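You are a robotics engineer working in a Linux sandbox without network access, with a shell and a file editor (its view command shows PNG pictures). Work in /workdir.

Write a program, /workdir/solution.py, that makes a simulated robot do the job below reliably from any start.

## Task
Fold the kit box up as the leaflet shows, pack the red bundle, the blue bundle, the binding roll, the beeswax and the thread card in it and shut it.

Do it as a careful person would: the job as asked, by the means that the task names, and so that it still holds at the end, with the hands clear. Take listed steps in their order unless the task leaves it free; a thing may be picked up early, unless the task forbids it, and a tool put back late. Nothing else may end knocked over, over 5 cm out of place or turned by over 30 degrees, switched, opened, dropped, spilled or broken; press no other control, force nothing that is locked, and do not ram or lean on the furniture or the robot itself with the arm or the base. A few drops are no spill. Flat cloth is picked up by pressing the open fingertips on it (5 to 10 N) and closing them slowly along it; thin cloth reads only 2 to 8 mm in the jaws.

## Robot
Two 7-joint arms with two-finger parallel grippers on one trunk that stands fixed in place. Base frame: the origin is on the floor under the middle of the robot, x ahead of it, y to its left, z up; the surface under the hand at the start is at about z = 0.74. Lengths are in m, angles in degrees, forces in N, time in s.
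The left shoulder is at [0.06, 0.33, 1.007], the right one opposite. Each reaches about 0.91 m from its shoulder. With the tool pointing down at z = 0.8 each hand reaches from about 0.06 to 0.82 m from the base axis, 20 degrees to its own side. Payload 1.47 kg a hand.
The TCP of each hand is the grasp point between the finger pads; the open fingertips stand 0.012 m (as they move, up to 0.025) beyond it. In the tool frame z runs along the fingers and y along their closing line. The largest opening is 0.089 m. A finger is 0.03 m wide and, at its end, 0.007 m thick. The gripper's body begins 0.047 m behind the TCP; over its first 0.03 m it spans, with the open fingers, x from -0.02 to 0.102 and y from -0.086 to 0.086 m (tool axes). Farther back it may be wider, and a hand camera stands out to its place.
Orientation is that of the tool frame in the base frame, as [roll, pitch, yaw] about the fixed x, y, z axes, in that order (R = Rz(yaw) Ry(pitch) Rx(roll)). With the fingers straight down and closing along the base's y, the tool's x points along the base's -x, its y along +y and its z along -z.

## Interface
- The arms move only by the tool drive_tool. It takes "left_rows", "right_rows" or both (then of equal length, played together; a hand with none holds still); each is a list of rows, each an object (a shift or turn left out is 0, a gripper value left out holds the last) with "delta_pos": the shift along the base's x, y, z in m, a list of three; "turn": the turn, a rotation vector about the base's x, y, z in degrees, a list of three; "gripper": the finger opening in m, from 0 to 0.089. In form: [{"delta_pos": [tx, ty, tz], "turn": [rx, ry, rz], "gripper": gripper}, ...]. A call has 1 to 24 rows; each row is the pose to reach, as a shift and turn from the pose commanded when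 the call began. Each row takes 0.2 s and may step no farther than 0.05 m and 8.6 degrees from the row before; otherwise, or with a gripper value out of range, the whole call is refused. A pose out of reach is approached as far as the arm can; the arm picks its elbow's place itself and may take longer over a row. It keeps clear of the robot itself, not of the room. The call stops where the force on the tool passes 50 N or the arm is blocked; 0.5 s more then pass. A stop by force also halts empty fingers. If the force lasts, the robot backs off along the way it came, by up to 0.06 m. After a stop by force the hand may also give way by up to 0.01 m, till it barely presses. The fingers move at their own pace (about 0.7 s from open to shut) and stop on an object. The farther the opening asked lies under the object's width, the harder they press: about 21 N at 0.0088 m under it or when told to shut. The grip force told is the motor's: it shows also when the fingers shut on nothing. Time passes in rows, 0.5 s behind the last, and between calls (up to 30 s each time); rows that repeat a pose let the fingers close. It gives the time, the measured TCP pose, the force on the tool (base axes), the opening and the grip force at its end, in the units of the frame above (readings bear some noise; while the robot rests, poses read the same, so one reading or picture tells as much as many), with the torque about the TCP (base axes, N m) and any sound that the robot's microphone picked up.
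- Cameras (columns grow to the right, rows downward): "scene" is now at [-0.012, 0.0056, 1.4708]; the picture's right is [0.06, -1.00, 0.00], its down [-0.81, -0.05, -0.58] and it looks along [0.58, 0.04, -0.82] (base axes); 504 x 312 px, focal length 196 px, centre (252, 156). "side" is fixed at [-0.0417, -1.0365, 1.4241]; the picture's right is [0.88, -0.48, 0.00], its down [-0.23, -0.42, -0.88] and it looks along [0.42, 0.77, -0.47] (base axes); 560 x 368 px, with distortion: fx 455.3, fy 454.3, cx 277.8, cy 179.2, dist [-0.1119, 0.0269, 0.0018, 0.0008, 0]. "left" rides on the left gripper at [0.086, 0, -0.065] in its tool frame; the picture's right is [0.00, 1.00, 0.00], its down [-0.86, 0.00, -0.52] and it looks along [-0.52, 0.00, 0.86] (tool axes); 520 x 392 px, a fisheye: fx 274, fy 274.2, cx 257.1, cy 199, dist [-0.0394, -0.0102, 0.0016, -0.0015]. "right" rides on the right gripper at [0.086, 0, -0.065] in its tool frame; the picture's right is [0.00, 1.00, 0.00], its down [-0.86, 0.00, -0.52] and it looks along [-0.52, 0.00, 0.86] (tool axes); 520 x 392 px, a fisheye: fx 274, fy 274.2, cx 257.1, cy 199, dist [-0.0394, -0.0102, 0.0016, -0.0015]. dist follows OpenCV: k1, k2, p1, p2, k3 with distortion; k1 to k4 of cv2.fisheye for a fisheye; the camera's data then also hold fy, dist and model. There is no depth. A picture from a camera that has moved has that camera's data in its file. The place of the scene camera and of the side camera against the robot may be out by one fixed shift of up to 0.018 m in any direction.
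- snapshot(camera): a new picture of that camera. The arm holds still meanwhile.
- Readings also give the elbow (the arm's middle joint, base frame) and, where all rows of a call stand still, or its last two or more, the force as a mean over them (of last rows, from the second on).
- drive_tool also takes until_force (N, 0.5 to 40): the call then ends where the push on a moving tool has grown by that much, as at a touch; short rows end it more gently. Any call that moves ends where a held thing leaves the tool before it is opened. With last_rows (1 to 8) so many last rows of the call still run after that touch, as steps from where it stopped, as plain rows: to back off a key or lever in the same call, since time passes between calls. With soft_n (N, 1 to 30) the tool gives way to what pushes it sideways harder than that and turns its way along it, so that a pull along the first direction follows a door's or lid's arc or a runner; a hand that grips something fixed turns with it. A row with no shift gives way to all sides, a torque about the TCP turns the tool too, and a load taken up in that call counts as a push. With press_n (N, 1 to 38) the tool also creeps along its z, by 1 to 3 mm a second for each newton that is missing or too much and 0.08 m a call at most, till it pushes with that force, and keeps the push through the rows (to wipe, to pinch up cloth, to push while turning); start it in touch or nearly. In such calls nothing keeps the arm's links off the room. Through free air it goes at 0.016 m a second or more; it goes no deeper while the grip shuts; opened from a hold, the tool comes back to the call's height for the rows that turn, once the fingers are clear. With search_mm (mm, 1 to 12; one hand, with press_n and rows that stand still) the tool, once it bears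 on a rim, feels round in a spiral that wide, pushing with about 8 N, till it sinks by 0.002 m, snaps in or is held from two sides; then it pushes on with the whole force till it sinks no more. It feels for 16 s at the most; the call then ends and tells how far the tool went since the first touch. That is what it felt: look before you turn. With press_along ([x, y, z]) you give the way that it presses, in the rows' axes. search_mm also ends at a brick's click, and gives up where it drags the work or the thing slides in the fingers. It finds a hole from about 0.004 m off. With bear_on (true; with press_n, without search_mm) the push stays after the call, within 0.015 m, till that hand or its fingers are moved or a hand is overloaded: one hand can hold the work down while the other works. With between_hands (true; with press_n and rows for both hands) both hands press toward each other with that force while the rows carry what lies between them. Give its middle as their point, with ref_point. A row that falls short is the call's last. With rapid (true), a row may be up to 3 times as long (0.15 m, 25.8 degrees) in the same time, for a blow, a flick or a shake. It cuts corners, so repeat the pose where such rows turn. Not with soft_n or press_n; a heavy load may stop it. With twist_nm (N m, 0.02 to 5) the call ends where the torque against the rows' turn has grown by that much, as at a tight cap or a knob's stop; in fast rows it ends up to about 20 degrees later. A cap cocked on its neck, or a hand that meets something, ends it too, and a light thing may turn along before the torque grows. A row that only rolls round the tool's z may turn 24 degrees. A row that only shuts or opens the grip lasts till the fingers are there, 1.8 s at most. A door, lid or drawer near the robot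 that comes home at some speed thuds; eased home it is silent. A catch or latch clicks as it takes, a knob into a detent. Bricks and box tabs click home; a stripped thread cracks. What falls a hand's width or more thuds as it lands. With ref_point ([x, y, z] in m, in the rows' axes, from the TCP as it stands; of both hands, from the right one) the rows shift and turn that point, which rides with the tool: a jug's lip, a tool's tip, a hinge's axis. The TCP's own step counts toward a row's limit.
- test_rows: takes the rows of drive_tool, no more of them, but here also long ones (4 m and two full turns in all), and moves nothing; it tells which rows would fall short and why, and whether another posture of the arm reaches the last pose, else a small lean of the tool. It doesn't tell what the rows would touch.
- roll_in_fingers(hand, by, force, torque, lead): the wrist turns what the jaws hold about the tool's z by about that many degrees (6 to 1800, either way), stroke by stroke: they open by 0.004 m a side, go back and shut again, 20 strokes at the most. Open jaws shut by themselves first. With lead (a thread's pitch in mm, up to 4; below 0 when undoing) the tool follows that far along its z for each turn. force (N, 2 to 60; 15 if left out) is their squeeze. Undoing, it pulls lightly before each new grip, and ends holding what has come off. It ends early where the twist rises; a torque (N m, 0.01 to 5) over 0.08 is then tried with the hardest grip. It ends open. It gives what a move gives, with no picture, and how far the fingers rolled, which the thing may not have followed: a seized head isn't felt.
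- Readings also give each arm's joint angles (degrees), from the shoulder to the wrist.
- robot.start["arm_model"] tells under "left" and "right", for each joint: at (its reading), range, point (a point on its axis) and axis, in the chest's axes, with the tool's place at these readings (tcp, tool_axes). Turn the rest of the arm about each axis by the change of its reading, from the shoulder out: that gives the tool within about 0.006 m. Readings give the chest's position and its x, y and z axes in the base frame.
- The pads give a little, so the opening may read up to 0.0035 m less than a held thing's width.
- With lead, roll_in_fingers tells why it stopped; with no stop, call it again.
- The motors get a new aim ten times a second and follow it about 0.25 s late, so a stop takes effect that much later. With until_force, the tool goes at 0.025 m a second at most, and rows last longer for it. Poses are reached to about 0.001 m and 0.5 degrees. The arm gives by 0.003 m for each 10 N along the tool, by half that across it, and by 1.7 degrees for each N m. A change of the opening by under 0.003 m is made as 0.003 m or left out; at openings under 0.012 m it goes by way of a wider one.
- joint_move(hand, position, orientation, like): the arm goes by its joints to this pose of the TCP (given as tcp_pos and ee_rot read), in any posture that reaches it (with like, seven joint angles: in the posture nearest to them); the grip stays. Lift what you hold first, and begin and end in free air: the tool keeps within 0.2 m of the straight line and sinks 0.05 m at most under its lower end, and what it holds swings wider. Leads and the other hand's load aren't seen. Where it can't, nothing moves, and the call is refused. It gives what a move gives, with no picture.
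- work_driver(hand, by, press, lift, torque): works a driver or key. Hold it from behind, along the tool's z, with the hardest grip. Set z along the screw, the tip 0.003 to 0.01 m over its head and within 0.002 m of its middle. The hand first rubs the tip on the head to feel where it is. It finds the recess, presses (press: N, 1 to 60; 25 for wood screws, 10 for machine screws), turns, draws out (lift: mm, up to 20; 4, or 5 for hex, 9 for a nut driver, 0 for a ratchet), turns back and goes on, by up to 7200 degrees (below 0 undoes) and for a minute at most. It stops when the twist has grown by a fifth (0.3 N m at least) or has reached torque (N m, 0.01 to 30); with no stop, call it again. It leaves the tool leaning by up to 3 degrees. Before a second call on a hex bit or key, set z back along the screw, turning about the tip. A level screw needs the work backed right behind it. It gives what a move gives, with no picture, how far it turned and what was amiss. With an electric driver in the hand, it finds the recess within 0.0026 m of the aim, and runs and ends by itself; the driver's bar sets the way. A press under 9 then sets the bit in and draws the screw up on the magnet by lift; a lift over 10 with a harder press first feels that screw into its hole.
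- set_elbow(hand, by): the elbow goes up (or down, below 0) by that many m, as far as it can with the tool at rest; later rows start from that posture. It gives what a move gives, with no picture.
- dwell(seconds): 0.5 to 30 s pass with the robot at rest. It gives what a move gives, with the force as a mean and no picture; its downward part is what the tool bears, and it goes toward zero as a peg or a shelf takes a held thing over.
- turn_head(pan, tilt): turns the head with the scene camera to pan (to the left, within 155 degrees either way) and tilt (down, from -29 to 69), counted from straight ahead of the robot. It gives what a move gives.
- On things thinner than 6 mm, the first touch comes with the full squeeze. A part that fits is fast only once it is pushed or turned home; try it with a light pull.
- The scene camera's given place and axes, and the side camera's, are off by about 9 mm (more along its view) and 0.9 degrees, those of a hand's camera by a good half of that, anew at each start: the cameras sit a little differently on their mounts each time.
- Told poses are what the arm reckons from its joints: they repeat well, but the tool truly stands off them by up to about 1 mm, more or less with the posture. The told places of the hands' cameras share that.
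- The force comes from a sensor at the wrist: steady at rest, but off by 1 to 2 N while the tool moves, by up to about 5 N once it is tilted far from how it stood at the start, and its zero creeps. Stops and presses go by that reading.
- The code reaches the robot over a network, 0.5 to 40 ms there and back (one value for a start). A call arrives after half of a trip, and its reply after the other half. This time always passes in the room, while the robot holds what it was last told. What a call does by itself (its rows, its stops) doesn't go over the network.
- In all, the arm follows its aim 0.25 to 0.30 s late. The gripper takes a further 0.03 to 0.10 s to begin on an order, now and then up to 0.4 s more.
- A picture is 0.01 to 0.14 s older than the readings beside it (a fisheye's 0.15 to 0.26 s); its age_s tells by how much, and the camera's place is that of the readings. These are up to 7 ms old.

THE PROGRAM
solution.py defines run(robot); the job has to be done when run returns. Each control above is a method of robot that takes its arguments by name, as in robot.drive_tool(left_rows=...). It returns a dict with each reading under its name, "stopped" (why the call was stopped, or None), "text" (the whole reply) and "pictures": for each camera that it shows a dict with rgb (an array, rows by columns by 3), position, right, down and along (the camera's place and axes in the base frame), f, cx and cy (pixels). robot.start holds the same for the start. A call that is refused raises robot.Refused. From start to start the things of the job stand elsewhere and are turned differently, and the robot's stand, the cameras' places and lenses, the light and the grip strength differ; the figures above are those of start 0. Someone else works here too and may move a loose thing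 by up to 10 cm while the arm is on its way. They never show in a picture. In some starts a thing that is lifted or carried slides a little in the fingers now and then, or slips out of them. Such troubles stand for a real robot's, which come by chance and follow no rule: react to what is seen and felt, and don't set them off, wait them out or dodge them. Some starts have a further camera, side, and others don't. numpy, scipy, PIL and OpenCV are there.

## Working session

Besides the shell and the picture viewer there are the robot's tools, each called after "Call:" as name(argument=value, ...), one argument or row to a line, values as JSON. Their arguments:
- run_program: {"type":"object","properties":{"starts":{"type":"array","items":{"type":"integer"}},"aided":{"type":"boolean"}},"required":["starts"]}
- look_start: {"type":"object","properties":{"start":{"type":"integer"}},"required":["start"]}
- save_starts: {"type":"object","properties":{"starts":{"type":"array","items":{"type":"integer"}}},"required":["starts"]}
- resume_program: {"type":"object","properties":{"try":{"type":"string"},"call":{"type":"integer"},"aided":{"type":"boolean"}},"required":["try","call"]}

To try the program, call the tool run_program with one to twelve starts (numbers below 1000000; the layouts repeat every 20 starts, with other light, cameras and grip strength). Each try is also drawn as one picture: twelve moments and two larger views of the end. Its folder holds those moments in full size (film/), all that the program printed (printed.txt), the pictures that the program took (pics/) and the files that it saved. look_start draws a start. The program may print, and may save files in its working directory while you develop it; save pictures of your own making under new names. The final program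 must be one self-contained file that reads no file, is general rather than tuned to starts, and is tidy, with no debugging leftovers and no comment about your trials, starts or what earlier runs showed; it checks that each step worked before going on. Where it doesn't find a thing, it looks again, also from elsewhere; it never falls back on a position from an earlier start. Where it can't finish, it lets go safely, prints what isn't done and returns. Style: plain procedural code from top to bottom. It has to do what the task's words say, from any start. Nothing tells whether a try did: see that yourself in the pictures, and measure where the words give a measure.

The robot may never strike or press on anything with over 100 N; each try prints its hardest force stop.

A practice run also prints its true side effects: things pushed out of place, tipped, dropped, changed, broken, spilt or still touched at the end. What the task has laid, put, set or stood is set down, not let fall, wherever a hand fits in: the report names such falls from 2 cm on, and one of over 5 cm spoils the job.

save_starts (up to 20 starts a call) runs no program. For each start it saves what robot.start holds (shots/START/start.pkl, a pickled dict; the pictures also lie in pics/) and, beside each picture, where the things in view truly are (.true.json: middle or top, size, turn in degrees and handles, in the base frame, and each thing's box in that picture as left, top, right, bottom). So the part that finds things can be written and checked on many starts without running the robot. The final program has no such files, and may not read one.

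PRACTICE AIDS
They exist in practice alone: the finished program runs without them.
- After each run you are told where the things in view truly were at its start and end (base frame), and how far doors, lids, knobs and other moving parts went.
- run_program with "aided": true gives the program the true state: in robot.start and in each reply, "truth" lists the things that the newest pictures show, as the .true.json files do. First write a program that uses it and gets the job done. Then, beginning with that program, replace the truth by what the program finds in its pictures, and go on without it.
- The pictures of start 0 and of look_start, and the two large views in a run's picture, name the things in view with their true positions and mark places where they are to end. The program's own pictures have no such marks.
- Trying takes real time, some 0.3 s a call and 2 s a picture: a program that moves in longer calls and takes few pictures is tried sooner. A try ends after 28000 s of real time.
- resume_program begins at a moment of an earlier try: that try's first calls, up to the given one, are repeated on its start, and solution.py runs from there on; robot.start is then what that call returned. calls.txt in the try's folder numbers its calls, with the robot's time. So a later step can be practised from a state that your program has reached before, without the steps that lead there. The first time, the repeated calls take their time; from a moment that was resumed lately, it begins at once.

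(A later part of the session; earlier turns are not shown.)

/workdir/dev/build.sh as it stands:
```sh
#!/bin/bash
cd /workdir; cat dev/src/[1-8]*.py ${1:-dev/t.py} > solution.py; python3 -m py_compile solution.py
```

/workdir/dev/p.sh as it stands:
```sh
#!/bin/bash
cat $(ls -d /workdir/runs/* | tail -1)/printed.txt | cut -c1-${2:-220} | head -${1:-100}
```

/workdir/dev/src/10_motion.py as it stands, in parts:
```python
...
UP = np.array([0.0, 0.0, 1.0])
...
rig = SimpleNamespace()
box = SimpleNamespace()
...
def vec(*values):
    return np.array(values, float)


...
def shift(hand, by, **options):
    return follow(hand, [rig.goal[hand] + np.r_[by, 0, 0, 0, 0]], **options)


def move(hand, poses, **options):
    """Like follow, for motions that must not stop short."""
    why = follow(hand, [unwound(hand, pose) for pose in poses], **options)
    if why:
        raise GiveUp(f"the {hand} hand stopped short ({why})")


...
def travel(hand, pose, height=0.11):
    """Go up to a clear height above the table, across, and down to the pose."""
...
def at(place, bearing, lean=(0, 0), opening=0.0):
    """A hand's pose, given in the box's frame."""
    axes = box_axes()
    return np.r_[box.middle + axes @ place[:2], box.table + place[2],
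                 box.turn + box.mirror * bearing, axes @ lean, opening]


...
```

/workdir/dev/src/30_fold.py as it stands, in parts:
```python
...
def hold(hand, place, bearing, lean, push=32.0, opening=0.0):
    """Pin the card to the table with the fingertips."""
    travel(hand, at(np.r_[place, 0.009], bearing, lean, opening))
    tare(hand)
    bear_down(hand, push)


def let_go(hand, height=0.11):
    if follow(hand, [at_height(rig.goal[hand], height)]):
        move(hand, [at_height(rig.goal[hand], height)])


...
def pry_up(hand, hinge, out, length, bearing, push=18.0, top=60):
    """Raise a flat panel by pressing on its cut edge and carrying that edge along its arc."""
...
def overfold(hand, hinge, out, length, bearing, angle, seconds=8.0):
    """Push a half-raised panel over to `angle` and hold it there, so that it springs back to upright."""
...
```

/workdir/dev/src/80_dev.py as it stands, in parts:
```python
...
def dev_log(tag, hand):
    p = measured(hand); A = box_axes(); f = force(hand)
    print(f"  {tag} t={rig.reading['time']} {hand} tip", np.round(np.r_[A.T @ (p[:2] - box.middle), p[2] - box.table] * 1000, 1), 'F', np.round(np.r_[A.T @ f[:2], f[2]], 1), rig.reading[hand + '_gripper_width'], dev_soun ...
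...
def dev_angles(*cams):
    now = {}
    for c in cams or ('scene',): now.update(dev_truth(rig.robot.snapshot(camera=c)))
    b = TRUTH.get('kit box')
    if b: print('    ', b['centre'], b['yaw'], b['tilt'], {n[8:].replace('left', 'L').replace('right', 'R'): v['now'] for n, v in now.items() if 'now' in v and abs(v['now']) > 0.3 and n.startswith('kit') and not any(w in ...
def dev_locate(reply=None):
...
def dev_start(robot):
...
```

Call:
resume_program(
  try="027_start9",
  call=205,
  aided=true,
)

```text
start 9: the program ran to its end; ended at 314 s after 34 calls; force stops 0; side effects: kit box front is still touched; kit box inner is still touched; picture: runs/029_start9/film.png
truly, at the start (base frame, m): kit box middle [0.427, 0.109, 0.741], turned -178.0 degrees; red bundle middle [0.385, 0.39, 0.749], turned 115.0 degrees; kit box inside top [0.427, 0.107, 0.743], turned -178.0 degrees; blue bundle middle [0.536, 0.391, 0.749], turned -58.0 degrees; binding roll middle [0.49, -0.332, 0.75], turned 164.0 degrees; beeswax middle [0.638, -0.173, 0.749], turned -67.0 degrees; thread card middle [0.71, -0.168, 0.748], turned -169.0 degrees; kit box left lid wing middle [0.541, -0.127, 0.741], turned to 0.0 degrees (shut 90.0, open 0.0); kit box lid flap middle [0.439, -0.238, 0.741], turned to 0.0 degrees (shut 90.0, open 0.0); kit box lid middle [0.436, -0.127, 0.741], turned to 0.0 degrees (shut 90.0, open 0.0); kit box inner wall middle [0.421, 0.284, 0.741], turned to 0.0 degrees (shut 90.0, open 0.0); kit box wall top middle [0.422, 0.257, 0.741], turned to -0.0 degrees (shut 90.0, open 0.0); kit box front wall middle [0.423, 0.229, 0.741], turned to -0.0 degrees (shut 90.0, open 0.0); kit box left front ear middle [0.539, 0.235,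 0.741], turned to -0.0 degrees (shut 90.0, open 0.0); kit box right lid wing middle [0.33, -0.134, 0.741], turned to 0.0 degrees (shut 90.0, open 0.0); kit box left back ear middle [0.547, -0.008, 0.741], turned to 0.0 degrees (shut 90.0, open 0.0)
truly, at the end (base frame, m): kit box middle [0.456, 0.109, 0.796], turned 176.0 degrees; red bundle middle [0.385, 0.39, 0.749], turned 115.0 degrees; kit box inside top [0.456, 0.108, 0.797], turned 176.0 degrees; blue bundle middle [0.536, 0.391, 0.749], turned -58.0 degrees; binding roll middle [0.49, -0.332, 0.75], turned 164.0 degrees; kit box left front ear middle [0.512, 0.197, 0.847], turned to 89.2 degrees (shut 90.0, open 0.0); kit box right front ear middle [0.392, 0.205, 0.808], turned to 89.2 degrees (shut 90.0, open 0.0); kit box wall top middle [0.444, 0.203, 0.852], turned to 56.5 degrees (shut 90.0, open 0.0); kit box inner wall middle [0.448, 0.184, 0.837], turned to 82.0 degrees (shut 90.0, open 0.0); kit box front wall middle [0.452, 0.206, 0.828], turned to 85.5 degrees (shut 90.0, open 0.0); kit box right side middle [0.361, 0.113, 0.79], turned to 88.1 degrees (shut 90.0, open 0.0); kit box left side middle [0.536, 0.102, 0.847], turned to 88.1 degrees (shut 90.0, open 0.0); kit box right back ear middle [0.383, 0.019, 0.791], turned to 89.8 degrees (shut 90.0, open 0.0); kit box left back ear middle [0.507, 0.01, 0.831], turned to 88.5 degrees (shut 90.0, open 0.0); kit box back wall middle [0.452, -0.011, 0.786], turned to 2.1 degrees (shut 90.0, open 0.0); kit box leaflet middle [0.772, 0.149, 0.873], turned -85.0 degrees
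truly, parts that move: kit box left lid wing turns from 90 (shut) to 0 (open) degrees: 0 at the start, 0 to 0 on the way, 0 at the end; kit box lid flap turns from 90 (shut) to 0 (open) degrees: 0 at the start, 0 to 0 on the way, 0 at the end; kit box lid turns from 90 (shut) to 0 (open) degrees: 0 at the start, 0 to 0 on the way, 0 at the end; kit box inner wall turns from 90 (shut) to 0 (open) degrees: 0 at the start, 0 to 92.1 on the way, 82 at the end; kit box wall top turns from 90 (shut) to 0 (open) degrees: -0 at the start, -0 to 86.8 on the way, 56.5 at the end; kit box front wall turns from 90 (shut) to 0 (open) degrees: -0 at the start, -0 to 89.7 on the way, 85.5 at the end; kit box left front ear turns from 90 (shut) to 0 (open) degrees: -0 at the start, -0 to 90.5 on the way, 89.2 at the end; kit box right lid wing turns from 90 (shut) to 0 (open) degrees: 0 at the start, 0 to 0 on the way, 0 at the end
48.4, 40.9, 11.5]
right_elbow: [0.1599, -0.16, 1.2301]
left joints allow a turn about the tool's z of: [230.0, -180.0]
chest position: [-0.0002, -0.0001, 1.007]
chest axes: [[1.0, 0.0, 0.0002], [0.0, 1.0, 0.0001], [-0.0002, -0.0001, 1.0]]
head pan, tilt: [6.0, 54.2]
  press t=302.2 right tip [-61.4  84.4  52.5] F [ 0.9  2.4 -3.4] 0.0 
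   t=302.2 left tip [40.  93.  22.2] F [-1.6  3.5  2.7] 0.0156 
     [0.45, 0.1, 0.741] 179.0 0 {'L front ear': 90.5, 'wall top': 77.1, 'inner wall': 90.4, 'front wall': 89.7, 'R side': 88.5, 'L side': 88.4}
  press t=304.3 right tip [-61.4  84.8  52.2] F [-0.1  1.2  6.1] 0.0 
   t=304.3 left tip [40.  93.4 22.2] F [-1.3  3.9  2.4] 0.0152 
     [0.45, 0.1, 0.741] 179.0 0 {'L front ear': 90.1, 'wall top': 77.1, 'inner wall': 91.0, 'front wall': 89.4, 'R side': 88.5, 'L side': 88.4}
  press t=306.5 right tip [-61.4  85.2  52.1] F [-0.6 -0.  16.9] 0.0 
   t=306.5 left tip [40.  93.5 22.2] F [-1.   4.3  2.2] 0.0152 
     [0.45, 0.1, 0.741] 179.0 0 {'L front ear': 89.6, 'wall top': 77.5, 'inner wall': 91.0, 'front wall': 88.9, 'R side': 88.4, 'L side': 88.4}
  drag t=307.2 left tip [40.  93.6 22.2] F [-4.3  4.9  8. ] 0.0152 
   t=307.2 right tip [-61.4  85.2  52.1] F [-0.6  0.5 17.9] 0.0 
     [0.45, 0.1, 0.741] 179.0 0 {'L front ear': 89.6, 'wall top': 77.4, 'inner wall': 91.2, 'front wall': 88.9, 'R side': 88.4, 'L side': 88.4}
  drag t=308.0 left tip [40.  93.6 22.2] F [-7.4  5.9 14.6] 0.0152 
   t=308.0 right tip [-61.4  85.2  52.1] F [-0.3  0.7 17.7] 0.0 
     [0.45, 0.1, 0.741] 179.0 0 {'L front ear': 89.6, 'wall top': 77.3, 'inner wall': 91.5, 'front wall': 89.0, 'R side': 88.4, 'L side': 88.4}
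  drag t=308.7 left tip [40.  93.6 22.2] F [-10.3   6.9  21.5] 0.0152 
   t=308.7 right tip [-61.4  85.1  52.1] F [-0.1  0.6 17.5] 0.0 
     [0.45, 0.1, 0.741] 179.0 0 {'L front ear': 89.7, 'wall top': 77.0, 'inner wall': 91.9, 'front wall': 89.0, 'R side': 88.4, 'L side': 88.4}
  open t=311.1 left tip [39.6 92.4 12.3] F [-0.4  0.3  0.2] 0.03 
     [0.45, 0.1, 0.742] 178.0 0 {'L front ear': 89.5, 'inner wall': 92.1, 'wall top': 77.0, 'front wall': 88.8, 'R side': 88.4, 'L side': 88.4}
     [0.448, 0.105, 0.742] 179.0 0 {'L front ear': 89.4, 'inner wall': 89.3, 'front wall': 87.7, 'wall top': 64.4, 'L side': 88.2, 'R side': 88.2, 'R front ear': 89.4}
     [0.456, 0.109, 0.796] 176.0 19 {'L front ear': 89.2, 'R front ear': 89.2, 'wall top': 56.5, 'inner wall': 82.0, 'front wall': 85.5, 'R side': 88.1, 'L side': 88.1, 'back wall': 2.1}
```

```bash
cd /workdir && dev/p.sh 80 | cut -c1-250
```

```text
  lifted t=292.5 right tip [-61.1  84.4  51.6] F [0. 0. 0.] 0.0 
     [0.448, 0.098, 0.742] 177.0 0 {'L front ear': 89.5, 'wall top': 86.7, 'inner wall': 71.3, 'front wall': 88.3, 'R side': 88.9, 'L side': 88.9, 'back wall': -0.7}
  shut t=294.0 left tip [40.1 91.9 21.6] F [-0.3 -0.8  0.2] 0.0224 
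     [0.45, 0.099, 0.742] 178.0 0 {'L front ear': 89.5, 'wall top': 86.8, 'inner wall': 73.5, 'front wall': 88.5, 'R side': 88.9, 'L side': 88.9, 'back wall': -0.6}
  shut t=295.6 left tip [40.1 92.7 21.5] F [ 0.1 -0.4  0.1] 0.018 
     [0.45, 0.1, 0.742] 179.0 0 {'L front ear': 89.5, 'wall top': 86.6, 'inner wall': 76.8, 'front wall': 88.6, 'R side': 88.9, 'L side': 88.9}
  shut t=297.1 left tip [40.1 92.9 21.6] F [0.  1.9 0.4] 0.0172 
     [0.45, 0.1, 0.741] 179.0 0 {'L front ear': 89.5, 'wall top': 84.1, 'inner wall': 80.7, 'front wall': 88.6, 'R side': 88.8, 'L side': 88.8}
  shut t=298.7 left tip [40.  93.2 22.2] F [-1.2  3.1  2.2] 0.016 
     [0.45, 0.1, 0.741] 179.0 0 {'L front ear': 89.7, 'wall top': 80.1, 'inner wall': 86.7, 'front wall': 88.9, 'R side': 88.6, 'L side': 88.6}
  shut t=300.0 left tip [40.  93.2 22.2] F [-1.5  4.   2.5] 0.016 
     [0.45, 0.1, 0.741] 179.0 0 {'L front ear': 89.7, 'wall top': 79.6, 'inner wall': 87.4, 'front wall': 89.0, 'R side': 88.6, 'L side': 88.5}
, 131.8, 4.2, 33.3, 13.4]
left_elbow: [0.1771, 0.2829, 1.2768]
right_tcp_pos: [0.3797, 0.1858, 0.8137]
right_ee_rot: [151.5, -0.6, 89.2]
right_force: [0.2, -3.1, 14.8]
right_mean force: [0.36, -3.0, 15.06]
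right_torque: [0.0, -0.08, -0.05]
right_gripper_width: 0.0
right_grip_force: 19.9
right_joint angles: [57.6, 31.4, 7.8, 105.0, -48.4, 40.9, 11.5]
right_elbow: [0.1599, -0.16, 1.2301]
left joints allow a turn about the tool's z of: [230.0, -180.0]
chest position: [-0.0002, -0.0001, 1.007]
chest axes: [[1.0, 0.0, 0.0002], [0.0, 1.0, 0.0001], [-0.0002, -0.0001, 1.0]]
head pan, tilt: [6.0, 54.2]
  press t=302.2 right tip [-61.4  84.4  52.5] F [ 0.9  2.4 -3.4] 0.0 
   t=302.2 left tip [40.  93.  22.2] F [-1.6  3.5  2.7] 0.0156 
     [0.45, 0.1, 0.741] 179.0 0 {'L front ear': 90.5, 'wall top': 77.1, 'inner wall': 90.4, 'front wall': 89.7, 'R side': 88.5, 'L side': 88.4}
  press t=304.3 right tip [-61.4  84.8  52.2] F [-0.1  1.2  6.1] 0.0 
   t=304.3 left tip [40.  93.4 22.2] F [-1.3  3.9  2.4] 0.0152 
     [0.45, 0.1, 0.741] 179.0 0 {'L front ear': 90.1, 'wall top': 77.1, 'inner wall': 91.0, 'front wall': 89.4, 'R side': 88.5, 'L side': 88.4}
  press t=306.5 right tip [-61.4  85.2  52.1] F [-0.6 -0.  16.9] 0.0 
   t=306.5 left tip [40.  93.5 22.2] F [-1.   4.3  2.2] 0.0152 
     [0.45, 0.1, 0.741] 179.0 0 {'L front ear': 89.6, 'wall top': 77.5, 'inner wall': 91.0, 'front wall': 88.9, 'R side': 88.4, 'L side': 88.4}
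  drag t=307.2 left tip [40.  93.6 22.2] F [-4.3  4.9  8. ] 0.0152 
   t=307.2 right tip [-61.4  85.2  52.1] F [-0.6  0.5 17.9] 0.0 
     [0.45, 0.1, 0.741] 179.0 0 {'L front ear': 89.6, 'wall top': 77.4, 'inner wall': 91.2, 'front wall': 88.9, 'R side': 88.4, 'L side': 88.4}
  drag t=308.0 left tip [40.  93.6 22.2] F [-7.4  5.9 14.6] 0.0152 
   t=308.0 right tip [-61.4  85.2  52.1] F [-0.3  0.7 17.7] 0.0 
     [0.45, 0.1, 0.741] 179.0 0 {'L front ear': 89.6, 'wall top': 77.3, 'inner wall': 91.5, 'front wall': 89.0, 'R side': 88.4, 'L side': 88.4}
  drag t=308.7 left tip [40.  93.6 22.2] F [-10.3   6.9  21.5] 0.0152 
   t=308.7 right tip [-61.4  85.1  52.1] F [-0.1  0.6 17.5] 0.0 
     [0.45, 0.1, 0.741] 179.0 0 {'L front ear': 89.7, 'wall top': 77.0, 'inner wall': 91.9, 'front wall': 89.0, 'R side': 88.4, 'L side': 88.4}
  open t=311.1 left tip [39.6 92.4 12.3] F [-0.4  0.3  0.2] 0.03 
     [0.45, 0.1, 0.742] 178.0 0 {'L front ear': 89.5, 'inner wall': 92.1, 'wall top': 77.0, 'front wall': 88.8, 'R side': 88.4, 'L side': 88.4}
     [0.448, 0.105, 0.742] 179.0 0 {'L front ear': 89.4, 'inner wall': 89.3, 'front wall': 87.7, 'wall top': 64.4, 'L side': 88.2, 'R side': 88.2, 'R front ear': 89.4}
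     [0.456, 0.109, 0.796] 176.0 19 {'L front ear': 89.2, 'R front ear': 89.2, 'wall top': 56.5, 'inner wall': 82.0, 'front wall': 85.5, 'R side': 88.1, 'L side': 88.1, 'back wall': 2.1}
```

```bash
cd /workdir && for r in 024 025 026 027; do echo == $r; cat runs/${r}_start9/printed.txt | cut -c1-200 | tail -42; done; sed -n '172,215p' runs/027_start9/calls.txt | tr '\n' ';'
```

```text
== 024
  down t=278.4 left tip [ 0.5 93.  20.6] F [-1.7  3.2 10. ] 0.0092 
     [0.452, 0.096, 0.741] 179.0 0 {'wall top': 57.5, 'inner wall': 121.8, 'front wall': 90.6, 'L front ear': 90.0, 'R front ear': 90.0, 'R side': 87.6}
  down t=279.1 left tip [ 0.5 93.  20.5] F [-3.9  4.1 15.2] 0.0092 
     [0.452, 0.096, 0.741] 179.0 0 {'wall top': 58.4, 'inner wall': 120.9, 'front wall': 90.6, 'L front ear': 90.0, 'R front ear': 90.0, 'R side': 87.7}
  down t=279.9 left tip [ 0.4 92.9 20.3] F [-7.1  4.9 22.1] 0.0092 
     [0.452, 0.096, 0.741] 179.0 0 {'wall top': 59.0, 'inner wall': 120.4, 'front wall': 90.5, 'L front ear': 90.0, 'R front ear': 90.0, 'R side': 87.7}
  down t=280.6 left tip [ 0.5 92.9 20.3] F [-10.1   6.3  29.1] 0.0092 
     [0.452, 0.096, 0.741] 179.0 0 {'wall top': 59.5, 'inner wall': 120.0, 'front wall': 90.5, 'L front ear': 90.0, 'R front ear': 90.0, 'R side': 87.8}
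  down t=281.4 left tip [ 1.  93.  18.9] F [-11.7   6.9  33.7] 0.0092 
     [0.452, 0.096, 0.741] 179.0 0 {'wall top': 60.0, 'inner wall': 119.5, 'front wall': 90.5, 'L front ear': 90.0, 'R front ear': 90.0, 'R side': 87.8}
  down t=282.1 left tip [ 2.2 92.9 15.5] F [-10.7   7.1  33.6] 0.0092 
     [0.452, 0.096, 0.741] 179.0 0 {'wall top': 60.4, 'inner wall': 119.1, 'front wall': 90.5, 'L front ear': 90.0, 'R front ear': 90.0, 'R side': 87.9}
time: 282.1
left_tcp_pos: [0.4553, 0.1888, 0.7807]
left_ee_rot: [-179.8, -0.3, -0.7]
left_force: [-10.6, 7.2, 33.6]
left_torque: [0.12, 0.13, 0.02]
left_gripper_width: 0.0092
left_grip_force: 27.9
left_joint angles: [24.8, 10.7, -5.0, 139.5, 1.4, 29.7, 18.0]
left_elbow: [0.1581, 0.2901, 1.2852]
right_tcp_pos: [0.4505, 0.0375, 0.7703]
right_ee_rot: [178.5, -20.3, 89.3]
right_force: [-1.2, -2.7, 31.4]
right_still pressing with: 32
right_torque: [-0.31, 0.13, 0.03]
right_gripper_width: 0.0
right_grip_force: 22.1
right_joint angles: [4.3, 30.3, 35.0, 126.5, -3.7, 15.0, -52.0]
right_elbow: [0.2421, -0.286, 1.2379]
left joints allow a turn about the tool's z of: [240.0, -200.0]
chest position: [-0.0011, 0.0, 1.0069]
chest axes: [[1.0, 0.0, 0.0012], [0.0, 1.0, 0.0002], [-0.0012, -0.0002, 1.0]]
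head pan, tilt: [6.0, 54.2]
  open t=284.5 left tip [-1.8 92.   2.4] F [-2.3 -0.4  6.2] 0.0304 
     [0.452, 0.096, 0.741] 179.0 0 {'front wall': 89.3, 'inner wall': 113.5, 'wall top': 49.8, 'R front ear': 89.5, 'L front ear': 89.5, 'R side': 87.8}
== 025
X2 0 0 (0, -20) OK
X2 0 0 (0, -30) OK
X2 0 0 (-10, -30) OK
X2 0 0 (0, -40) OK
X  0 0 (-15, -10) OK
X  0 0 (-25, -10) OK
X  0 0 (-25, -20) OK
X  0 0 (-10, -25) OK
X  0 0 (-35, -10) OK
X2 0.04 0 (0, -20) OK
X2 0.04 0 (0, -30) OK
X2 0.04 0 (-10, -30) OK
X2 0.04 0 (0, -40) OK
X  0.04 0 (-15, -10) OK
X  0.04 0 (-25, -10) OK
X  0.04 0 (-25, -20) OK
X  0.04 0 (-10, -25) OK
X  0.04 0 (-35, -10) OK
X2 0.04 12 (0, -20) OK
X2 0.04 12 (0, -30) OK
X2 0.04 12 (-10, -30) OK
X2 0.04 12 (0, -40) OK
X  0.04 12 (-15, -10) OK
X  0.04 12 (-25, -10) OK
X  0.04 12 (-25, -20) OK
X  0.04 12 (-10, -25) OK
X  0.04 12 (-35, -10) OK
press (0, 10) OK
press (0, 20) OK
press (0, 30) OK
== 026
  up t=261.1 left tip [40.3 92.6 67.6] F [1.3 1.1 1.9] 0.0432 
     [0.451, 0.096, 0.741] 179.0 0 {'inner wall': 57.0, 'wall top': 9.6, 'L front ear': 88.3, 'front wall': 81.1, 'R side': 82.2, 'L side': 81.2}
  squeezed t=268.6 left tip [40.8 85.7 28.9] F [-5.9 -5.4 15.8] 0.0248 
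     [0.452, 0.096, 0.741] 179.0 0 {'L front ear': 89.5, 'wall top': 25.3, 'inner wall': 117.5, 'front wall': 89.5, 'L side': 84.9, 'R front ear': 89.5}
  squeezed t=270.4 left tip [41.2 88.9 25.9] F [-4.  -5.7 12. ] 0.0184 
     [0.452, 0.096, 0.741] 179.0 0 {'L front ear': 89.6, 'wall top': 35.2, 'inner wall': 122.1, 'front wall': 90.0, 'L side': 86.4, 'R front ear': 89.6}
  above t=273.3 right tip [-59.8  93.5  67.1] F [0.3 0.  0.3] 0.0 
  press t=276.5 right tip [-59.7  94.8  55.9] F [-1.1 -2.3  5.9] 0.0 
   t=276.5 left tip [41.1 92.3 23.7] F [-1.1 -0.4  6.4] 0.0148 
     [0.451, 0.098, 0.743] 179.0 1 {'L front ear': 89.8, 'wall top': 43.5, 'inner wall': 122.5, 'front wall': 90.4, 'R front ear': 89.8, 'R side': 87.4, 'L side': 87.4}
  press t=278.6 right tip [-59.5  96.7  55.4] F [-3.1 -6.7 18.2] 0.0 
   t=278.6 left tip [41.5 93.6 23.7] F [-0.6  1.7  6.1] 0.0152 
     [0.451, 0.098, 0.746] 179.0 2 {'L front ear': 89.8, 'wall top': 45.7, 'inner wall': 121.7, 'front wall': 90.3, 'R front ear': 89.8, 'R side': 87.4, 'L side': 87.4}
  press t=280.8 right tip [-59.4  99.4  54.8] F [-4.6 -8.2 28.1] 0.0 
   t=280.8 left tip [41.5 96.  23.1] F [0.  4.8 5.8] 0.0156 
     [0.451, 0.099, 0.75] 179.0 5 {'L front ear': 89.7, 'wall top': 49.3, 'inner wall': 120.3, 'front wall': 90.2, 'R front ear': 89.7, 'R side': 87.5, 'L side': 87.5}
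  press t=282.9 right tip [-59.2 101.8  54.4] F [-5.8 -8.7 35.2] 0.0 
   t=282.9 left tip [41.8 98.  22.9] F [0.8 7.6 5.1] 0.016 
     [0.451, 0.1, 0.755] 178.0 8 {'L front ear': 89.6, 'wall top': 55.6, 'inner wall': 116.8, 'front wall': 90.0, 'R front ear': 89.6, 'R side': 87.7, 'L side': 87.7}
  shut t=284.9 left tip [41.9 95.  23.8] F [1.4 6.4 4.8] 0.01 
     [0.45, 0.098, 0.745] 178.0 2 {'L front ear': 89.9, 'wall top': 61.8, 'inner wall': 117.8, 'front wall': 90.4, 'R front ear': 89.9, 'R side': 88.0, 'L side': 88.0}
  open t=287.4 left tip [39.9 93.9 21.1] F [-0.9  2.   0.5] 0.0308 
     [0.45, 0.101, 0.758] 177.0 10 {'L front ear': 89.5, 'wall top': 88.8, 'inner wall': 67.5, 'front wall': 88.4, 'R front ear': 89.5, 'R side': 89.0, 'L side': 89.0}
     [0.45, 0.102, 0.742] 178.0 0 {'L front ear': 89.4, 'wall top': 66.7, 'inner wall': 84.5, 'front wall': 87.2, 'R front ear': 89.4, 'L side': 88.5, 'R side': 88.6}
     [0.452, 0.097, 0.742] 178.0 0 {'R front ear': 88.2, 'inner wall': 71.7, 'wall top': 44.6, 'L front ear': 86.4, 'front wall': 52.5, 'R side': 86.8, 'L side': 85.8}
== 027
  squeezed t=270.0 left tip [41.  88.6 26.2] F [-4.4 -5.4 12.6] 0.0188 
     [0.452, 0.096, 0.741] 179.0 0 {'L front ear': 89.6, 'wall top': 35.6, 'inner wall': 121.5, 'front wall': 89.9, 'L side': 86.3, 'R front ear': 89.6}
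  slack t=271.3 left tip [40.3 83.5 22.8] F [-0.7  0.7  3.3] 0.0308 
     [0.452, 0.096, 0.741] 179.0 0 {'L front ear': 89.5, 'inner wall': 115.4, 'wall top': 27.4, 'front wall': 88.6, 'L side': 86.5, 'R front ear': 89.5}
  above t=274.0 right tip [-59.7  92.8  62.7] F [ 0.6  0.  -0.1] 0.0 
  press t=277.1 right tip [-60.6  90.8  56.8] F [-0.4 -0.5  8. ] 0.0 
   t=277.1 left tip [40.7 83.2 22.3] F [-0.6  0.   1.6] 0.0312 
     [0.449, 0.097, 0.742] 177.0 0 {'L front ear': 89.5, 'inner wall': 116.2, 'wall top': 26.9, 'front wall': 89.0, 'R front ear': 89.5, 'L side': 86.2, 'R side': 86.7}
  press t=279.3 right tip [-60.4  90.8  55.9] F [-1.3 -1.1 19.9] 0.0 
   t=279.3 left tip [40.8 83.2 22.3] F [-0.1  0.4  1.4] 0.0312 
     [0.449, 0.097, 0.742] 177.0 0 {'L front ear': 89.5, 'inner wall': 115.3, 'wall top': 28.0, 'front wall': 88.9, 'R front ear': 89.5, 'L side': 86.2, 'R side': 86.7}
  press t=281.5 right tip [-60.6  90.4  55.7] F [-0.3 -0.2 27.9] 0.0 
   t=281.5 left tip [40.7 83.2 22.3] F [0.2 0.7 1.3] 0.0312 
     [0.449, 0.097, 0.742] 177.0 0 {'L front ear': 89.5, 'inner wall': 111.2, 'wall top': 32.6, 'front wall': 88.9, 'R front ear': 89.5, 'L side': 85.8, 'R side': 86.7}
  shut t=282.9 left tip [40.7 86.1 22.4] F [-0.6  2.5  3.5] 0.0244 
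   t=282.9 right tip [-60.7  89.2  55.2] F [-0.6 -1.9 28.8] 0.0 
     [0.448, 0.097, 0.742] 177.0 0 {'L front ear': 89.7, 'wall top': 38.7, 'inner wall': 113.5, 'front wall': 89.4, 'R front ear': 89.6, 'R side': 86.7, 'L side': 86.4}
  shut t=283.9 left tip [40.8 89.1 22.4] F [0.5 2.8 3.3] 0.018 
   t=283.9 right tip [-60.6  88.6  54.9] F [-1.4 -3.6 29.2] 0.0 
     [0.448, 0.097, 0.742] 177.0 0 {'L front ear': 89.6, 'wall top': 42.8, 'inner wall': 119.2, 'front wall': 89.8, 'R front ear': 89.6, 'R side': 87.0, 'L side': 87.0}
  shut t=285.3 left tip [40.8 92.4 22.5] F [0.2 4.6 3.5] 0.0116 
   t=285.3 right tip [-60.7  87.3  54.1] F [-2.2 -5.5 29.8] 0.0 
     [0.448, 0.097, 0.742] 177.0 0 {'L front ear': 89.9, 'wall top': 54.5, 'inner wall': 120.9, 'front wall': 90.5, 'R front ear': 89.9, 'R side': 87.7, 'L side': 87.7}
  shut t=286.4 left tip [41.  93.2 22.5] F [-0.5  2.9  5.7] 0.0096 
   t=286.4 right tip [-60.8  87.2  53.7] F [-2.4 -5.2 29.4] 0.0 
     [0.449, 0.097, 0.742] 177.0 0 {'L front ear': 90.0, 'wall top': 59.1, 'inner wall': 120.3, 'front wall': 90.5, 'R front ear': 90.0, 'R side': 87.9, 'L side': 87.9}
  shut t=287.7 left tip [41.  93.3 22.4] F [-0.2  2.8  5.1] 0.0096 
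     [0.449, 0.098, 0.742] 177.0 1 {'L front ear': 90.0, 'wall top': 60.0, 'inner wall': 119.4, 'front wall': 90.5, 'R front ear': 90.0, 'R side': 88.0, 'L side': 87.9}
8
right_torque: [0.09, -0.09, -0.08]
right_gripper_width: 0.0
right_grip_force: 19.2
right_joint angles: [57.7, 30.7, 7.4, 106.1, -49.3, 39.8, 12.7]
right_elbow: [0.1579, -0.1619, 1.2321]
left joints allow a turn about the tool's z of: [200.0, -180.0]
chest position: [-0.0004, -0.0003, 1.0071]
chest axes: [[1.0, 0.0, 0.0005], [0.0, 1.0, 0.0003], [-0.0005, -0.0003, 1.0]]
head pan, tilt: [6.0, 54.2]
  open t=290.4 left tip [40.7 92.9 21.5] F [-1.1 -0.5  1.1] 0.0304 
     [0.449, 0.098, 0.742] 177.0 0 {'L front ear': 89.5, 'wall top': 85.7, 'inner wall': 72.9, 'front wall': 88.3, 'R front ear': 89.5, 'R side': 88.8, 'L side': 88.8}
     [0.449, 0.102, 0.742] 178.0 0 {'L front ear': 89.4, 'wall top': 64.2, 'inner wall': 86.0, 'front wall': 87.1, 'R front ear': 89.4, 'L side': 88.4, 'R side': 88.4}
     [0.457, 0.096, 0.742] 176.0 0 {'R front ear': 88.3, 'inner wall': 70.4, 'wall top': 42.7, 'R side': 86.8, 'L front ear': 87.8, 'front wall': 52.1, 'L side': 84.6}
172 253.9 s drive_tool;173 253.9 s snapshot;174 253.9 s snapshot;175 255.5 s drive_tool;176 256.5 s dwell;177 261.1 s drive_tool;178 261.1 s snapshot;179 262.7 s drive_tool;180 268.6 s drive_tool;181 270.0 s drive_tool;182 270.0 s snapshot;183 271.3 s drive_tool;184 271.3 s snapshot;185 273.3 s drive_tool;186 274.0 s drive_tool;187 275.0 s dwell;188 277.1 s drive_tool;189 277.1 s snapshot;190 279.3 s drive_tool;191 279.3 s snapshot;192 281.5 s drive_tool;193 281.5 s snapshot;194 282.9 s drive_tool;195 282.9 s snapshot;196 283.9 s drive_tool;197 283.9 s snapshot;198 285.3 s drive_tool;199 285.3 s snapshot;200 286.4 s drive_tool;201 286.4 s snapshot;202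 287.7 s drive_tool;203 287.8 s snapshot;204 287.8 s snapshot;205 290.4 s drive_tool;206 290.4 s snapshot;207 292.1 s drive_tool;208 292.1 s snapshot;209 292.1 s snapshot;210 293.2 s drive_tool;211 293.2 s snapshot;212 293.3 s snapshot;
```

```bash
cd /workdir && cat > dev/t.py <<'EOF'
def run(robot):
    dev_start(robot); HIDE.append('ear'); HIDE.append('side')
    hand, holder = box.front_hand, box.lid_hand
    rig.goal[hand][6] = 0.0
    for k in range(4):
        shift(hand, -0.003 * UP); dev_log('drag', hand); dev_log('', holder); dev_angles(hand)
    shift(hand, 0.009 * UP); dev_log('back', hand); dev_log('', holder); dev_angles(hand)
    last = rig.goal[hand].copy()
    for w in (0.0125, 0, 0.013, 0, 0.014, 0):
        last = last.copy(); last[6] = w
        move(hand, [last] * 5); dev_log('grip %g' % w, hand); print(rig.reading[hand + '_grip_force']); dev_angles(hand)
    last = rig.goal[hand].copy(); last[6] = 0.03
    move(hand, [last] * 4); dev_log('open', hand); dev_angles(hand)
    let_go(holder); dev_angles(hand, holder)
EOF
dev/build.sh
```

```text
(no output)
```

Call:
resume_program(
  try="027_start9",
  call=202,
  aided=true,
)

```text
start 9: the program ran to its end; ended at 306 s after 28 calls; force stops 0; side effects: none; picture: runs/030_start9/film.png
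truly, at the start (base frame, m): kit box middle [0.427, 0.109, 0.741], turned -178.0 degrees; red bundle middle [0.385, 0.39, 0.749], turned 115.0 degrees; kit box inside top [0.427, 0.107, 0.743], turned -178.0 degrees; blue bundle middle [0.536, 0.391, 0.749], turned -58.0 degrees; binding roll middle [0.49, -0.332, 0.75], turned 164.0 degrees; beeswax middle [0.638, -0.173, 0.749], turned -67.0 degrees; thread card middle [0.71, -0.168, 0.748], turned -169.0 degrees; kit box left lid wing middle [0.541, -0.127, 0.741], turned to 0.0 degrees (shut 90.0, open 0.0); kit box lid flap middle [0.439, -0.238, 0.741], turned to 0.0 degrees (shut 90.0, open 0.0); kit box lid middle [0.436, -0.127, 0.741], turned to 0.0 degrees (shut 90.0, open 0.0); kit box inner wall middle [0.421, 0.284, 0.741], turned to 0.0 degrees (shut 90.0, open 0.0); kit box wall top middle [0.422, 0.257, 0.741], turned to -0.0 degrees (shut 90.0, open 0.0); kit box front wall middle [0.423, 0.229, 0.741], turned to -0.0 degrees (shut 90.0, open 0.0); kit box left front ear middle [0.539, 0.235, 0.741], turned to -0.0 degrees (shut 90.0, open 0.0); kit box right lid wing middle [0.33, -0.134, 0.741], turned to 0.0 degrees (shut 90.0, open 0.0); kit box left back ear middle [0.547, -0.008, 0.741], turned to 0.0 degrees (shut 90.0, open 0.0)
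truly, at the end (base frame, m): kit box middle [0.446, 0.091, 0.742], turned 178.0 degrees; red bundle middle [0.385, 0.39, 0.749], turned 115.0 degrees; kit box inside top [0.446, 0.089, 0.743], turned 178.0 degrees; blue bundle middle [0.536, 0.391, 0.749], turned -58.0 degrees; binding roll middle [0.49, -0.332, 0.75], turned 164.0 degrees; beeswax middle [0.638, -0.173, 0.749], turned -67.0 degrees; thread card middle [0.71, -0.168, 0.748], turned -169.0 degrees; kit box left front ear middle [0.512, 0.182, 0.766], turned to 89.6 degrees (shut 90.0, open 0.0); kit box wall top middle [0.449, 0.185, 0.79], turned to 88.7 degrees (shut 90.0, open 0.0); kit box front wall middle [0.449, 0.188, 0.766], turned to 89.4 degrees (shut 90.0, open 0.0); kit box inner wall middle [0.449, 0.181, 0.766], turned to 90.5 degrees (shut 90.0, open 0.0); kit box right front ear middle [0.387, 0.187, 0.766], turned to 89.6 degrees (shut 90.0, open 0.0); kit box left side middle [0.538, 0.088, 0.766], turned to 89.2 degrees (shut 90.0, open 0.0); kit box right side middle [0.354, 0.095, 0.766], turned to 89.2 degrees (shut 90.0, open 0.0); kit box right back ear middle [0.378, 0.0, 0.766], turned to 89.9 degrees (shut 90.0, open 0.0); kit box left back ear middle [0.507, -0.005, 0.766], turned to 88.7 degrees (shut 90.0, open 0.0)
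truly, parts that move: kit box left lid wing turns from 90 (shut) to 0 (open) degrees: 0 at the start, 0 to 0 on the way, 0 at the end; kit box lid flap turns from 90 (shut) to 0 (open) degrees: 0 at the start, 0 to 0 on the way, 0 at the end; kit box lid turns from 90 (shut) to 0 (open) degrees: 0 at the start, 0 to 0 on the way, 0 at the end; kit box inner wall turns from 90 (shut) to 0 (open) degrees: 0 at the start, 0 to 121.5 on the way, 90.5 at the end; kit box wall top turns from 90 (shut) to 0 (open) degrees: -0 at the start, -0 to 89 on the way, 88.7 at the end; kit box front wall turns from 90 (shut) to 0 (open) degrees: -0 at the start, -0 to 90.5 on the way, 89.4 at the end; kit box left front ear turns from 90 (shut) to 0 (open) degrees: -0 at the start, -0 to 90 on the way, 89.6 at the end; kit box right lid wing turns from 90 (shut) to 0 (open) degrees: 0 at the start, 0 to 0 on the way, 0 at the end
  drag t=288.5 left tip [40.3 92.7 22.7] F [-2.1  3.3  8.7] 0.0096 
   t=288.5 right tip [-61.2  83.5  53.7] F [-2.1 -5.7 30. ] 0.0 
     [0.449, 0.098, 0.742] 177.0 1 {'wall top': 60.3, 'inner wall': 119.1, 'front wall': 90.5}
  drag t=289.2 left tip [40.4 92.6 22.6] F [-5.   4.  14.7] 0.0096 
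   t=289.2 right tip [-61.1  83.4  53.6] F [-1.9 -5.3 30.2] 0.0 
     [0.449, 0.098, 0.742] 177.0 0 {'wall top': 60.9, 'inner wall': 118.6, 'front wall': 90.5}
  drag t=290.0 left tip [40.3 92.5 21.4] F [-7.9  5.3 19.6] 0.0096 
   t=290.0 right tip [-60.8  83.   52.6] F [-1.3 -4.7 27.6] 0.0 
     [0.449, 0.098, 0.742] 177.0 0 {'wall top': 72.2, 'inner wall': 108.0, 'front wall': 90.0}
  drag t=290.7 left tip [40.8 92.5 20.2] F [-9.6  5.7 23.5] 0.01 heard: click, click
   t=290.7 right tip [-60.9  82.7  51.5] F [-0.  -4.2 28.8] 0.0 heard: click, click
     [0.449, 0.098, 0.742] 177.0 0 {'wall top': 81.0, 'inner wall': 99.5, 'front wall': 90.0}
  back t=291.4 left tip [40.8 92.5 20.2] F [-0.5  3.1  4. ] 0.01 
   t=291.4 right tip [-60.9  82.8  51.3] F [-1.  -5.2 29.5] 0.0 
     [0.449, 0.098, 0.742] 177.0 0 {'wall top': 81.4, 'inner wall': 99.1, 'front wall': 90.0}
  grip 0.0125 t=293.8 left tip [40.  92.3 19. ] F [-0.5  0.   0.2] 0.0124 
0.1
     [0.449, 0.098, 0.742] 177.0 0 {'wall top': 86.6, 'inner wall': 93.1, 'front wall': 89.9}
  grip 0 t=295.6 left tip [40.1 92.8 19.5] F [-0.   2.6  1.6] 0.01 
28.3
     [0.449, 0.098, 0.742] 177.0 0 {'wall top': 87.2, 'inner wall': 93.4, 'front wall': 89.9}
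  grip 0.013 t=297.1 left tip [39.5 92.1 18.6] F [-0.5  0.4  0.2] 0.0128 
0.0
     [0.449, 0.098, 0.742] 177.0 0 {'wall top': 87.3, 'inner wall': 91.8, 'front wall': 89.4}
  grip 0 t=298.9 left tip [39.6 93.3 18.9] F [-0.8  2.7  1.7] 0.01 
27.9
     [0.449, 0.098, 0.742] 177.0 0 {'wall top': 88.3, 'inner wall': 92.2, 'front wall': 89.6}
  grip 0.014 t=300.6 left tip [39.8 92.4 18.5] F [-0.4  0.2  0.3] 0.0136 
0.1
     [0.449, 0.098, 0.742] 177.0 0 {'wall top': 88.4, 'inner wall': 91.2, 'front wall': 89.4}
  grip 0 t=302.4 left tip [39.6 93.5 19. ] F [-0.8  3.1  2. ] 0.01 
27.9
     [0.449, 0.098, 0.742] 177.0 0 {'wall top': 89.0, 'inner wall': 91.6, 'front wall': 89.6}
  open t=304.3 left tip [39.7 92.1 18. ] F [-0.4  0.1  0.4] 0.0296 
     [0.449, 0.098, 0.742] 177.0 0 {'wall top': 89.0, 'inner wall': 91.1, 'front wall': 89.5}
     [0.446, 0.091, 0.742] 178.0 0 {'wall top': 88.7, 'front wall': 89.4, 'inner wall': 90.5}
```

```bash
cd /workdir && dev/p.sh 80 | cut -c1-250
```

```text
  drag t=288.5 left tip [40.3 92.7 22.7] F [-2.1  3.3  8.7] 0.0096 
   t=288.5 right tip [-61.2  83.5  53.7] F [-2.1 -5.7 30. ] 0.0 
     [0.449, 0.098, 0.742] 177.0 1 {'wall top': 60.3, 'inner wall': 119.1, 'front wall': 90.5}
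  drag t=289.2 left tip [40.4 92.6 22.6] F [-5.   4.  14.7] 0.0096 
   t=289.2 right tip [-61.1  83.4  53.6] F [-1.9 -5.3 30.2] 0.0 
     [0.449, 0.098, 0.742] 177.0 0 {'wall top': 60.9, 'inner wall': 118.6, 'front wall': 90.5}
  drag t=290.0 left tip [40.3 92.5 21.4] F [-7.9  5.3 19.6] 0.0096 
   t=290.0 right tip [-60.8  83.   52.6] F [-1.3 -4.7 27.6] 0.0 
     [0.449, 0.098, 0.742] 177.0 0 {'wall top': 72.2, 'inner wall': 108.0, 'front wall': 90.0}
  drag t=290.7 left tip [40.8 92.5 20.2] F [-9.6  5.7 23.5] 0.01 heard: click, click
   t=290.7 right tip [-60.9  82.7  51.5] F [-0.  -4.2 28.8] 0.0 heard: click, click
     [0.449, 0.098, 0.742] 177.0 0 {'wall top': 81.0, 'inner wall': 99.5, 'front wall': 90.0}
  back t=291.4 left tip [40.8 92.5 20.2] F [-0.5  3.1  4. ] 0.01 
   t=291.4 right tip [-60.9  82.8  51.3] F [-1.  -5.2 29.5] 0.0 
     [0.449, 0.098, 0.742] 177.0 0 {'wall top': 81.4, 'inner wall': 99.1, 'front wall': 90.0}
  grip 0.0125 t=293.8 left tip [40.  92.3 19. ] F [-0.5  0.   0.2] 0.0124 
0.1
     [0.449, 0.098, 0.742] 177.0 0 {'wall top': 86.6, 'inner wall': 93.1, 'front wall': 89.9}
  grip 0 t=295.6 left tip [40.1 92.8 19.5] F [-0.   2.6  1.6] 0.01 
28.3
     [0.449, 0.098, 0.742] 177.0 0 {'wall top': 87.2, 'inner wall': 93.4, 'front wall': 89.9}
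  grip 0.013 t=297.1 left tip [39.5 92.1 18.6] F [-0.5  0.4  0.2] 0.0128 
0.0
     [0.449, 0.098, 0.742] 177.0 0 {'wall top': 87.3, 'inner wall': 91.8, 'front wall': 89.4}
  grip 0 t=298.9 left tip [39.6 93.3 18.9] F [-0.8  2.7  1.7] 0.01 
27.9
     [0.449, 0.098, 0.742] 177.0 0 {'wall top': 88.3, 'inner wall': 92.2, 'front wall': 89.6}
  grip 0.014 t=300.6 left tip [39.8 92.4 18.5] F [-0.4  0.2  0.3] 0.0136 
0.1
     [0.449, 0.098, 0.742] 177.0 0 {'wall top': 88.4, 'inner wall': 91.2, 'front wall': 89.4}
  grip 0 t=302.4 left tip [39.6 93.5 19. ] F [-0.8  3.1  2. ] 0.01 
27.9
     [0.449, 0.098, 0.742] 177.0 0 {'wall top': 89.0, 'inner wall': 91.6, 'front wall': 89.6}
  open t=304.3 left tip [39.7 92.1 18. ] F [-0.4  0.1  0.4] 0.0296 
     [0.449, 0.098, 0.742] 177.0 0 {'wall top': 89.0, 'inner wall': 91.1, 'front wall': 89.5}
     [0.446, 0.091, 0.742] 178.0 0 {'wall top': 88.7, 'front wall': 89.4, 'inner wall': 90.5}
```

```bash
cd /workdir
cat >> dev/src/30_fold.py <<'EOF'


def fold_wing(side, angle):
    pusher, holder = box.lid_hand, box.front_hand
    out, hinge = vec(side, 0), vec(side * 0.087, -0.24)
    hold(holder, vec(-side * 0.028, -0.228), -90, vec(-14 * side, 16))
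    dev_locate()
    pry_up(pusher, hinge, out, 0.0385, 90)
    dev_locate()
    overfold(pusher, hinge, out, 0.0385, 90, angle)
    dev_angles(pusher)


def fold_flap(angle):
    pusher, holder = box.lid_hand, box.front_hand
    out, hinge = vec(0, -1), vec(0, -0.3276)
    hold(holder, vec(0, -0.19), -90, vec(0, 20))
    dev_locate()
    pry_up(pusher, hinge, out, 0.0385, 0)
    dev_locate()
    overfold(pusher, hinge, out, 0.0385, 0, angle)
    dev_angles(pusher)
EOF
cat > dev/t.py <<'EOF'
def run(robot):
    dev_start(robot); HIDE.extend(['ear', 'side', 'front', 'inner', 'top'])
    F, K = box.front_hand, box.lid_hand
    let_go(F)
    travel(K, at(vec(0.1, -0.35, 0.12), 90))
    dev_locate()
    fold_wing(1, 160)
    travel(K, at(vec(0.1, -0.38, 0.12), 90)); let_go(F); travel(K, at(vec(-0.16, -0.36, 0.12), 90))
    fold_wing(-1, 160)
    travel(K, at(vec(-0.1, -0.38, 0.12), 90)); let_go(F)
    fold_flap(120)
    let_go(K); dev_angles(K, F)
EOF
dev/build.sh; tail -3 runs/030_start9/calls.txt
```

```text
228 306.0 s drive_tool
229 306.0 s snapshot
230 306.0 s snapshot
```

Call:
resume_program(
  try="030_start9",
  call=228,
  aided=true,
)

```text
start 9: the program crashed; ended at 360 s after 36 calls; force stops 1, the hardest at 61 N; side effects: none; picture: runs/031_start9/film.png
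truly, at the start (base frame, m): kit box middle [0.427, 0.109, 0.741], turned -178.0 degrees; red bundle middle [0.385, 0.39, 0.749], turned 115.0 degrees; kit box inside top [0.427, 0.107, 0.743], turned -178.0 degrees; blue bundle middle [0.536, 0.391, 0.749], turned -58.0 degrees; binding roll middle [0.49, -0.332, 0.75], turned 164.0 degrees; beeswax middle [0.638, -0.173, 0.749], turned -67.0 degrees; thread card middle [0.71, -0.168, 0.748], turned -169.0 degrees; kit box left lid wing middle [0.541, -0.127, 0.741], turned to 0.0 degrees (shut 90.0, open 0.0); kit box lid flap middle [0.439, -0.238, 0.741], turned to 0.0 degrees (shut 90.0, open 0.0); kit box lid middle [0.436, -0.127, 0.741], turned to 0.0 degrees (shut 90.0, open 0.0); kit box inner wall middle [0.421, 0.284, 0.741], turned to 0.0 degrees (shut 90.0, open 0.0); kit box wall top middle [0.422, 0.257, 0.741], turned to -0.0 degrees (shut 90.0, open 0.0); kit box front wall middle [0.423, 0.229, 0.741], turned to -0.0 degrees (shut 90.0, open 0.0); kit box left front ear middle [0.539, 0.235, 0.741], turned to -0.0 degrees (shut 90.0, open 0.0); kit box right lid wing middle [0.33, -0.134, 0.741], turned to 0.0 degrees (shut 90.0, open 0.0); kit box left back ear middle [0.547, -0.008, 0.741], turned to 0.0 degrees (shut 90.0, open 0.0)
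truly, at the end (base frame, m): kit box middle [0.446, 0.093, 0.742], turned 177.0 degrees; red bundle middle [0.385, 0.39, 0.749], turned 115.0 degrees; kit box inside top [0.446, 0.091, 0.743], turned 177.0 degrees; blue bundle middle [0.536, 0.391, 0.749], turned -58.0 degrees; binding roll middle [0.49, -0.332, 0.75], turned 164.0 degrees; beeswax middle [0.638, -0.173, 0.749], turned -67.0 degrees; thread card middle [0.71, -0.168, 0.748], turned -169.0 degrees; kit box right lid wing middle [0.329, -0.142, 0.742], turned to 0.1 degrees (shut 90.0, open 0.0); kit box lid middle [0.435, -0.143, 0.741], turned to 0.0 degrees (shut 90.0, open 0.0); kit box right back ear middle [0.377, 0.002, 0.766], turned to 89.8 degrees (shut 90.0, open 0.0); kit box back wall middle [0.44, -0.028, 0.742], turned to -0.0 degrees (shut 90.0, open 0.0); kit box lid flap middle [0.43, -0.254, 0.742], turned to 0.0 degrees (shut 90.0, open 0.0); kit box left lid wing middle [0.522, -0.151, 0.76], turned to 88.5 degrees (shut 90.0, open 0.0); kit box left back ear middle [0.506, -0.004, 0.766], turned to 88.6 degrees (shut 90.0, open 0.0); kit box right side middle [0.354, 0.097, 0.766], turned to 89.2 degrees (shut 90.0, open 0.0); kit box left side middle [0.538, 0.088, 0.766], turned to 89.2 degrees (shut 90.0, open 0.0)
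truly, parts that move: kit box left lid wing turns from 90 (shut) to 0 (open) degrees: 0 at the start, 0 to 149.3 on the way, 88.5 at the end; kit box lid flap turns from 90 (shut) to 0 (open) degrees: 0 at the start, 0 to 0 on the way, 0 at the end; kit box lid turns from 90 (shut) to 0 (open) degrees: 0 at the start, 0 to 0 on the way, 0 at the end; kit box inner wall turns from 90 (shut) to 0 (open) degrees: 0 at the start, 0 to 119.4 on the way, 90.5 at the end; kit box wall top turns from 90 (shut) to 0 (open) degrees: -0 at the start, -0 to 89 on the way, 88.7 at the end; kit box front wall turns from 90 (shut) to 0 (open) degrees: -0 at the start, -0 to 90.5 on the way, 89.4 at the end; kit box left front ear turns from 90 (shut) to 0 (open) degrees: -0 at the start, -0 to 90 on the way, 89.6 at the end; kit box right lid wing turns from 90 (shut) to 0 (open) degrees: 0 at the start, 0 to 0.1 on the way, 0.1 at the end
  preload t=327.4 right tip [ 137.3 -240.    -0.1] F [ 1.6 -0.1  2.4] 0.0 
  preload t=329.1 right tip [ 130.7 -241.3    2.1] F [16.2  0.6 -0.2] 0.0 
  preload t=330.9 right tip [ 130.3 -241.7    1.8] F [17.3 -0.2  0.5] 0.0 
  lifted t=334.6 right tip [ 121.5 -242.3   23.4] F [14.9 -1.3  3.5] 0.0 
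     other t=334.6 left tip [ -29.4 -229.     6.4] F [-5.4  4.2 33. ] 0.0 
     [0.447, 0.088, 0.742] 178.0 0 {'L lid wing': 36.1}
  pried t=336.3 right tip [ 108.7 -242.2   35. ] F [10.4 -1.8  8.3] 0.0 
     [0.447, 0.088, 0.742] 178.0 0 {'L lid wing': 61.8}
  overfolded t=352.9 right tip [  67.  -240.2   15.1] F [ 1.9 -0.4  4.1] 0.0 
     [0.447, 0.088, 0.742] 178.0 0 {'L lid wing': 149.3}
     [0.447, 0.088, 0.742] 178.0 0 {'L lid wing': 88.6}
   !! 360.4 stopped in row 7 (left hand): the force on the tool passed its limit at 61 N (the readings are from  []
Traceback (most recent call last):
  File "solution.py", line 486, in run
    travel(K, at(vec(0.1, -0.38, 0.12), 90)); let_go(F); travel(K, at(vec(-0.16, -0.36, 0.12), 90))
                                                         ~~~~~~^^^^^^^^^^^^^^^^^^^^^^^^^^^^^^^^^^^^
  File "solution.py", line 171, in travel
    move(hand, way + [at_height(pose, max(height, pose[2] - box.table))])
    ~~~~^^^^^^^^^^^^^^^^^^^^^^^^^^^^^^^^^^^^^^^^^^^^^^^^^^^^^^^^^^^^^^^^^
  File "solution.py", line 151, in move
    raise GiveUp(f"the {hand} hand stopped short ({why})")
<run_path>.GiveUp: the right hand stopped short (stopped in row 7 (left hand): the force on the tool passed its limit at 61 N (the readings are from after the stop) (hand on the other arm); the commanded pose is now the measured one)
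```

```bash
cd /workdir && tail -8 runs/031_start9/calls.txt; cat > dev/t.py <<'EOF'
def run(robot):
    dev_start(robot); HIDE.extend(['ear', 'side', 'front', 'inner', 'top'])
    F, K = box.front_hand, box.lid_hand
    travel(F, at(vec(0, 0.0, 0.12), -90)); travel(K, at(vec(-0.16, -0.36, 0.12), 90))
    fold_wing(-1, 162)
    travel(F, at(vec(0, 0.0, 0.12), -90)); travel(K, at(vec(-0.05, -0.40, 0.12), 0))
    fold_flap(120)
    let_go(K); dev_angles(K, F)
EOF
dev/build.sh
```

```text
257 352.9 s dwell
258 352.9 s snapshot
259 354.6 s drive_tool
260 354.6 s snapshot
261 356.4 s drive_tool
262 357.2 s drive_tool
263 358.5 s drive_tool
264 360.4 s drive_tool
```

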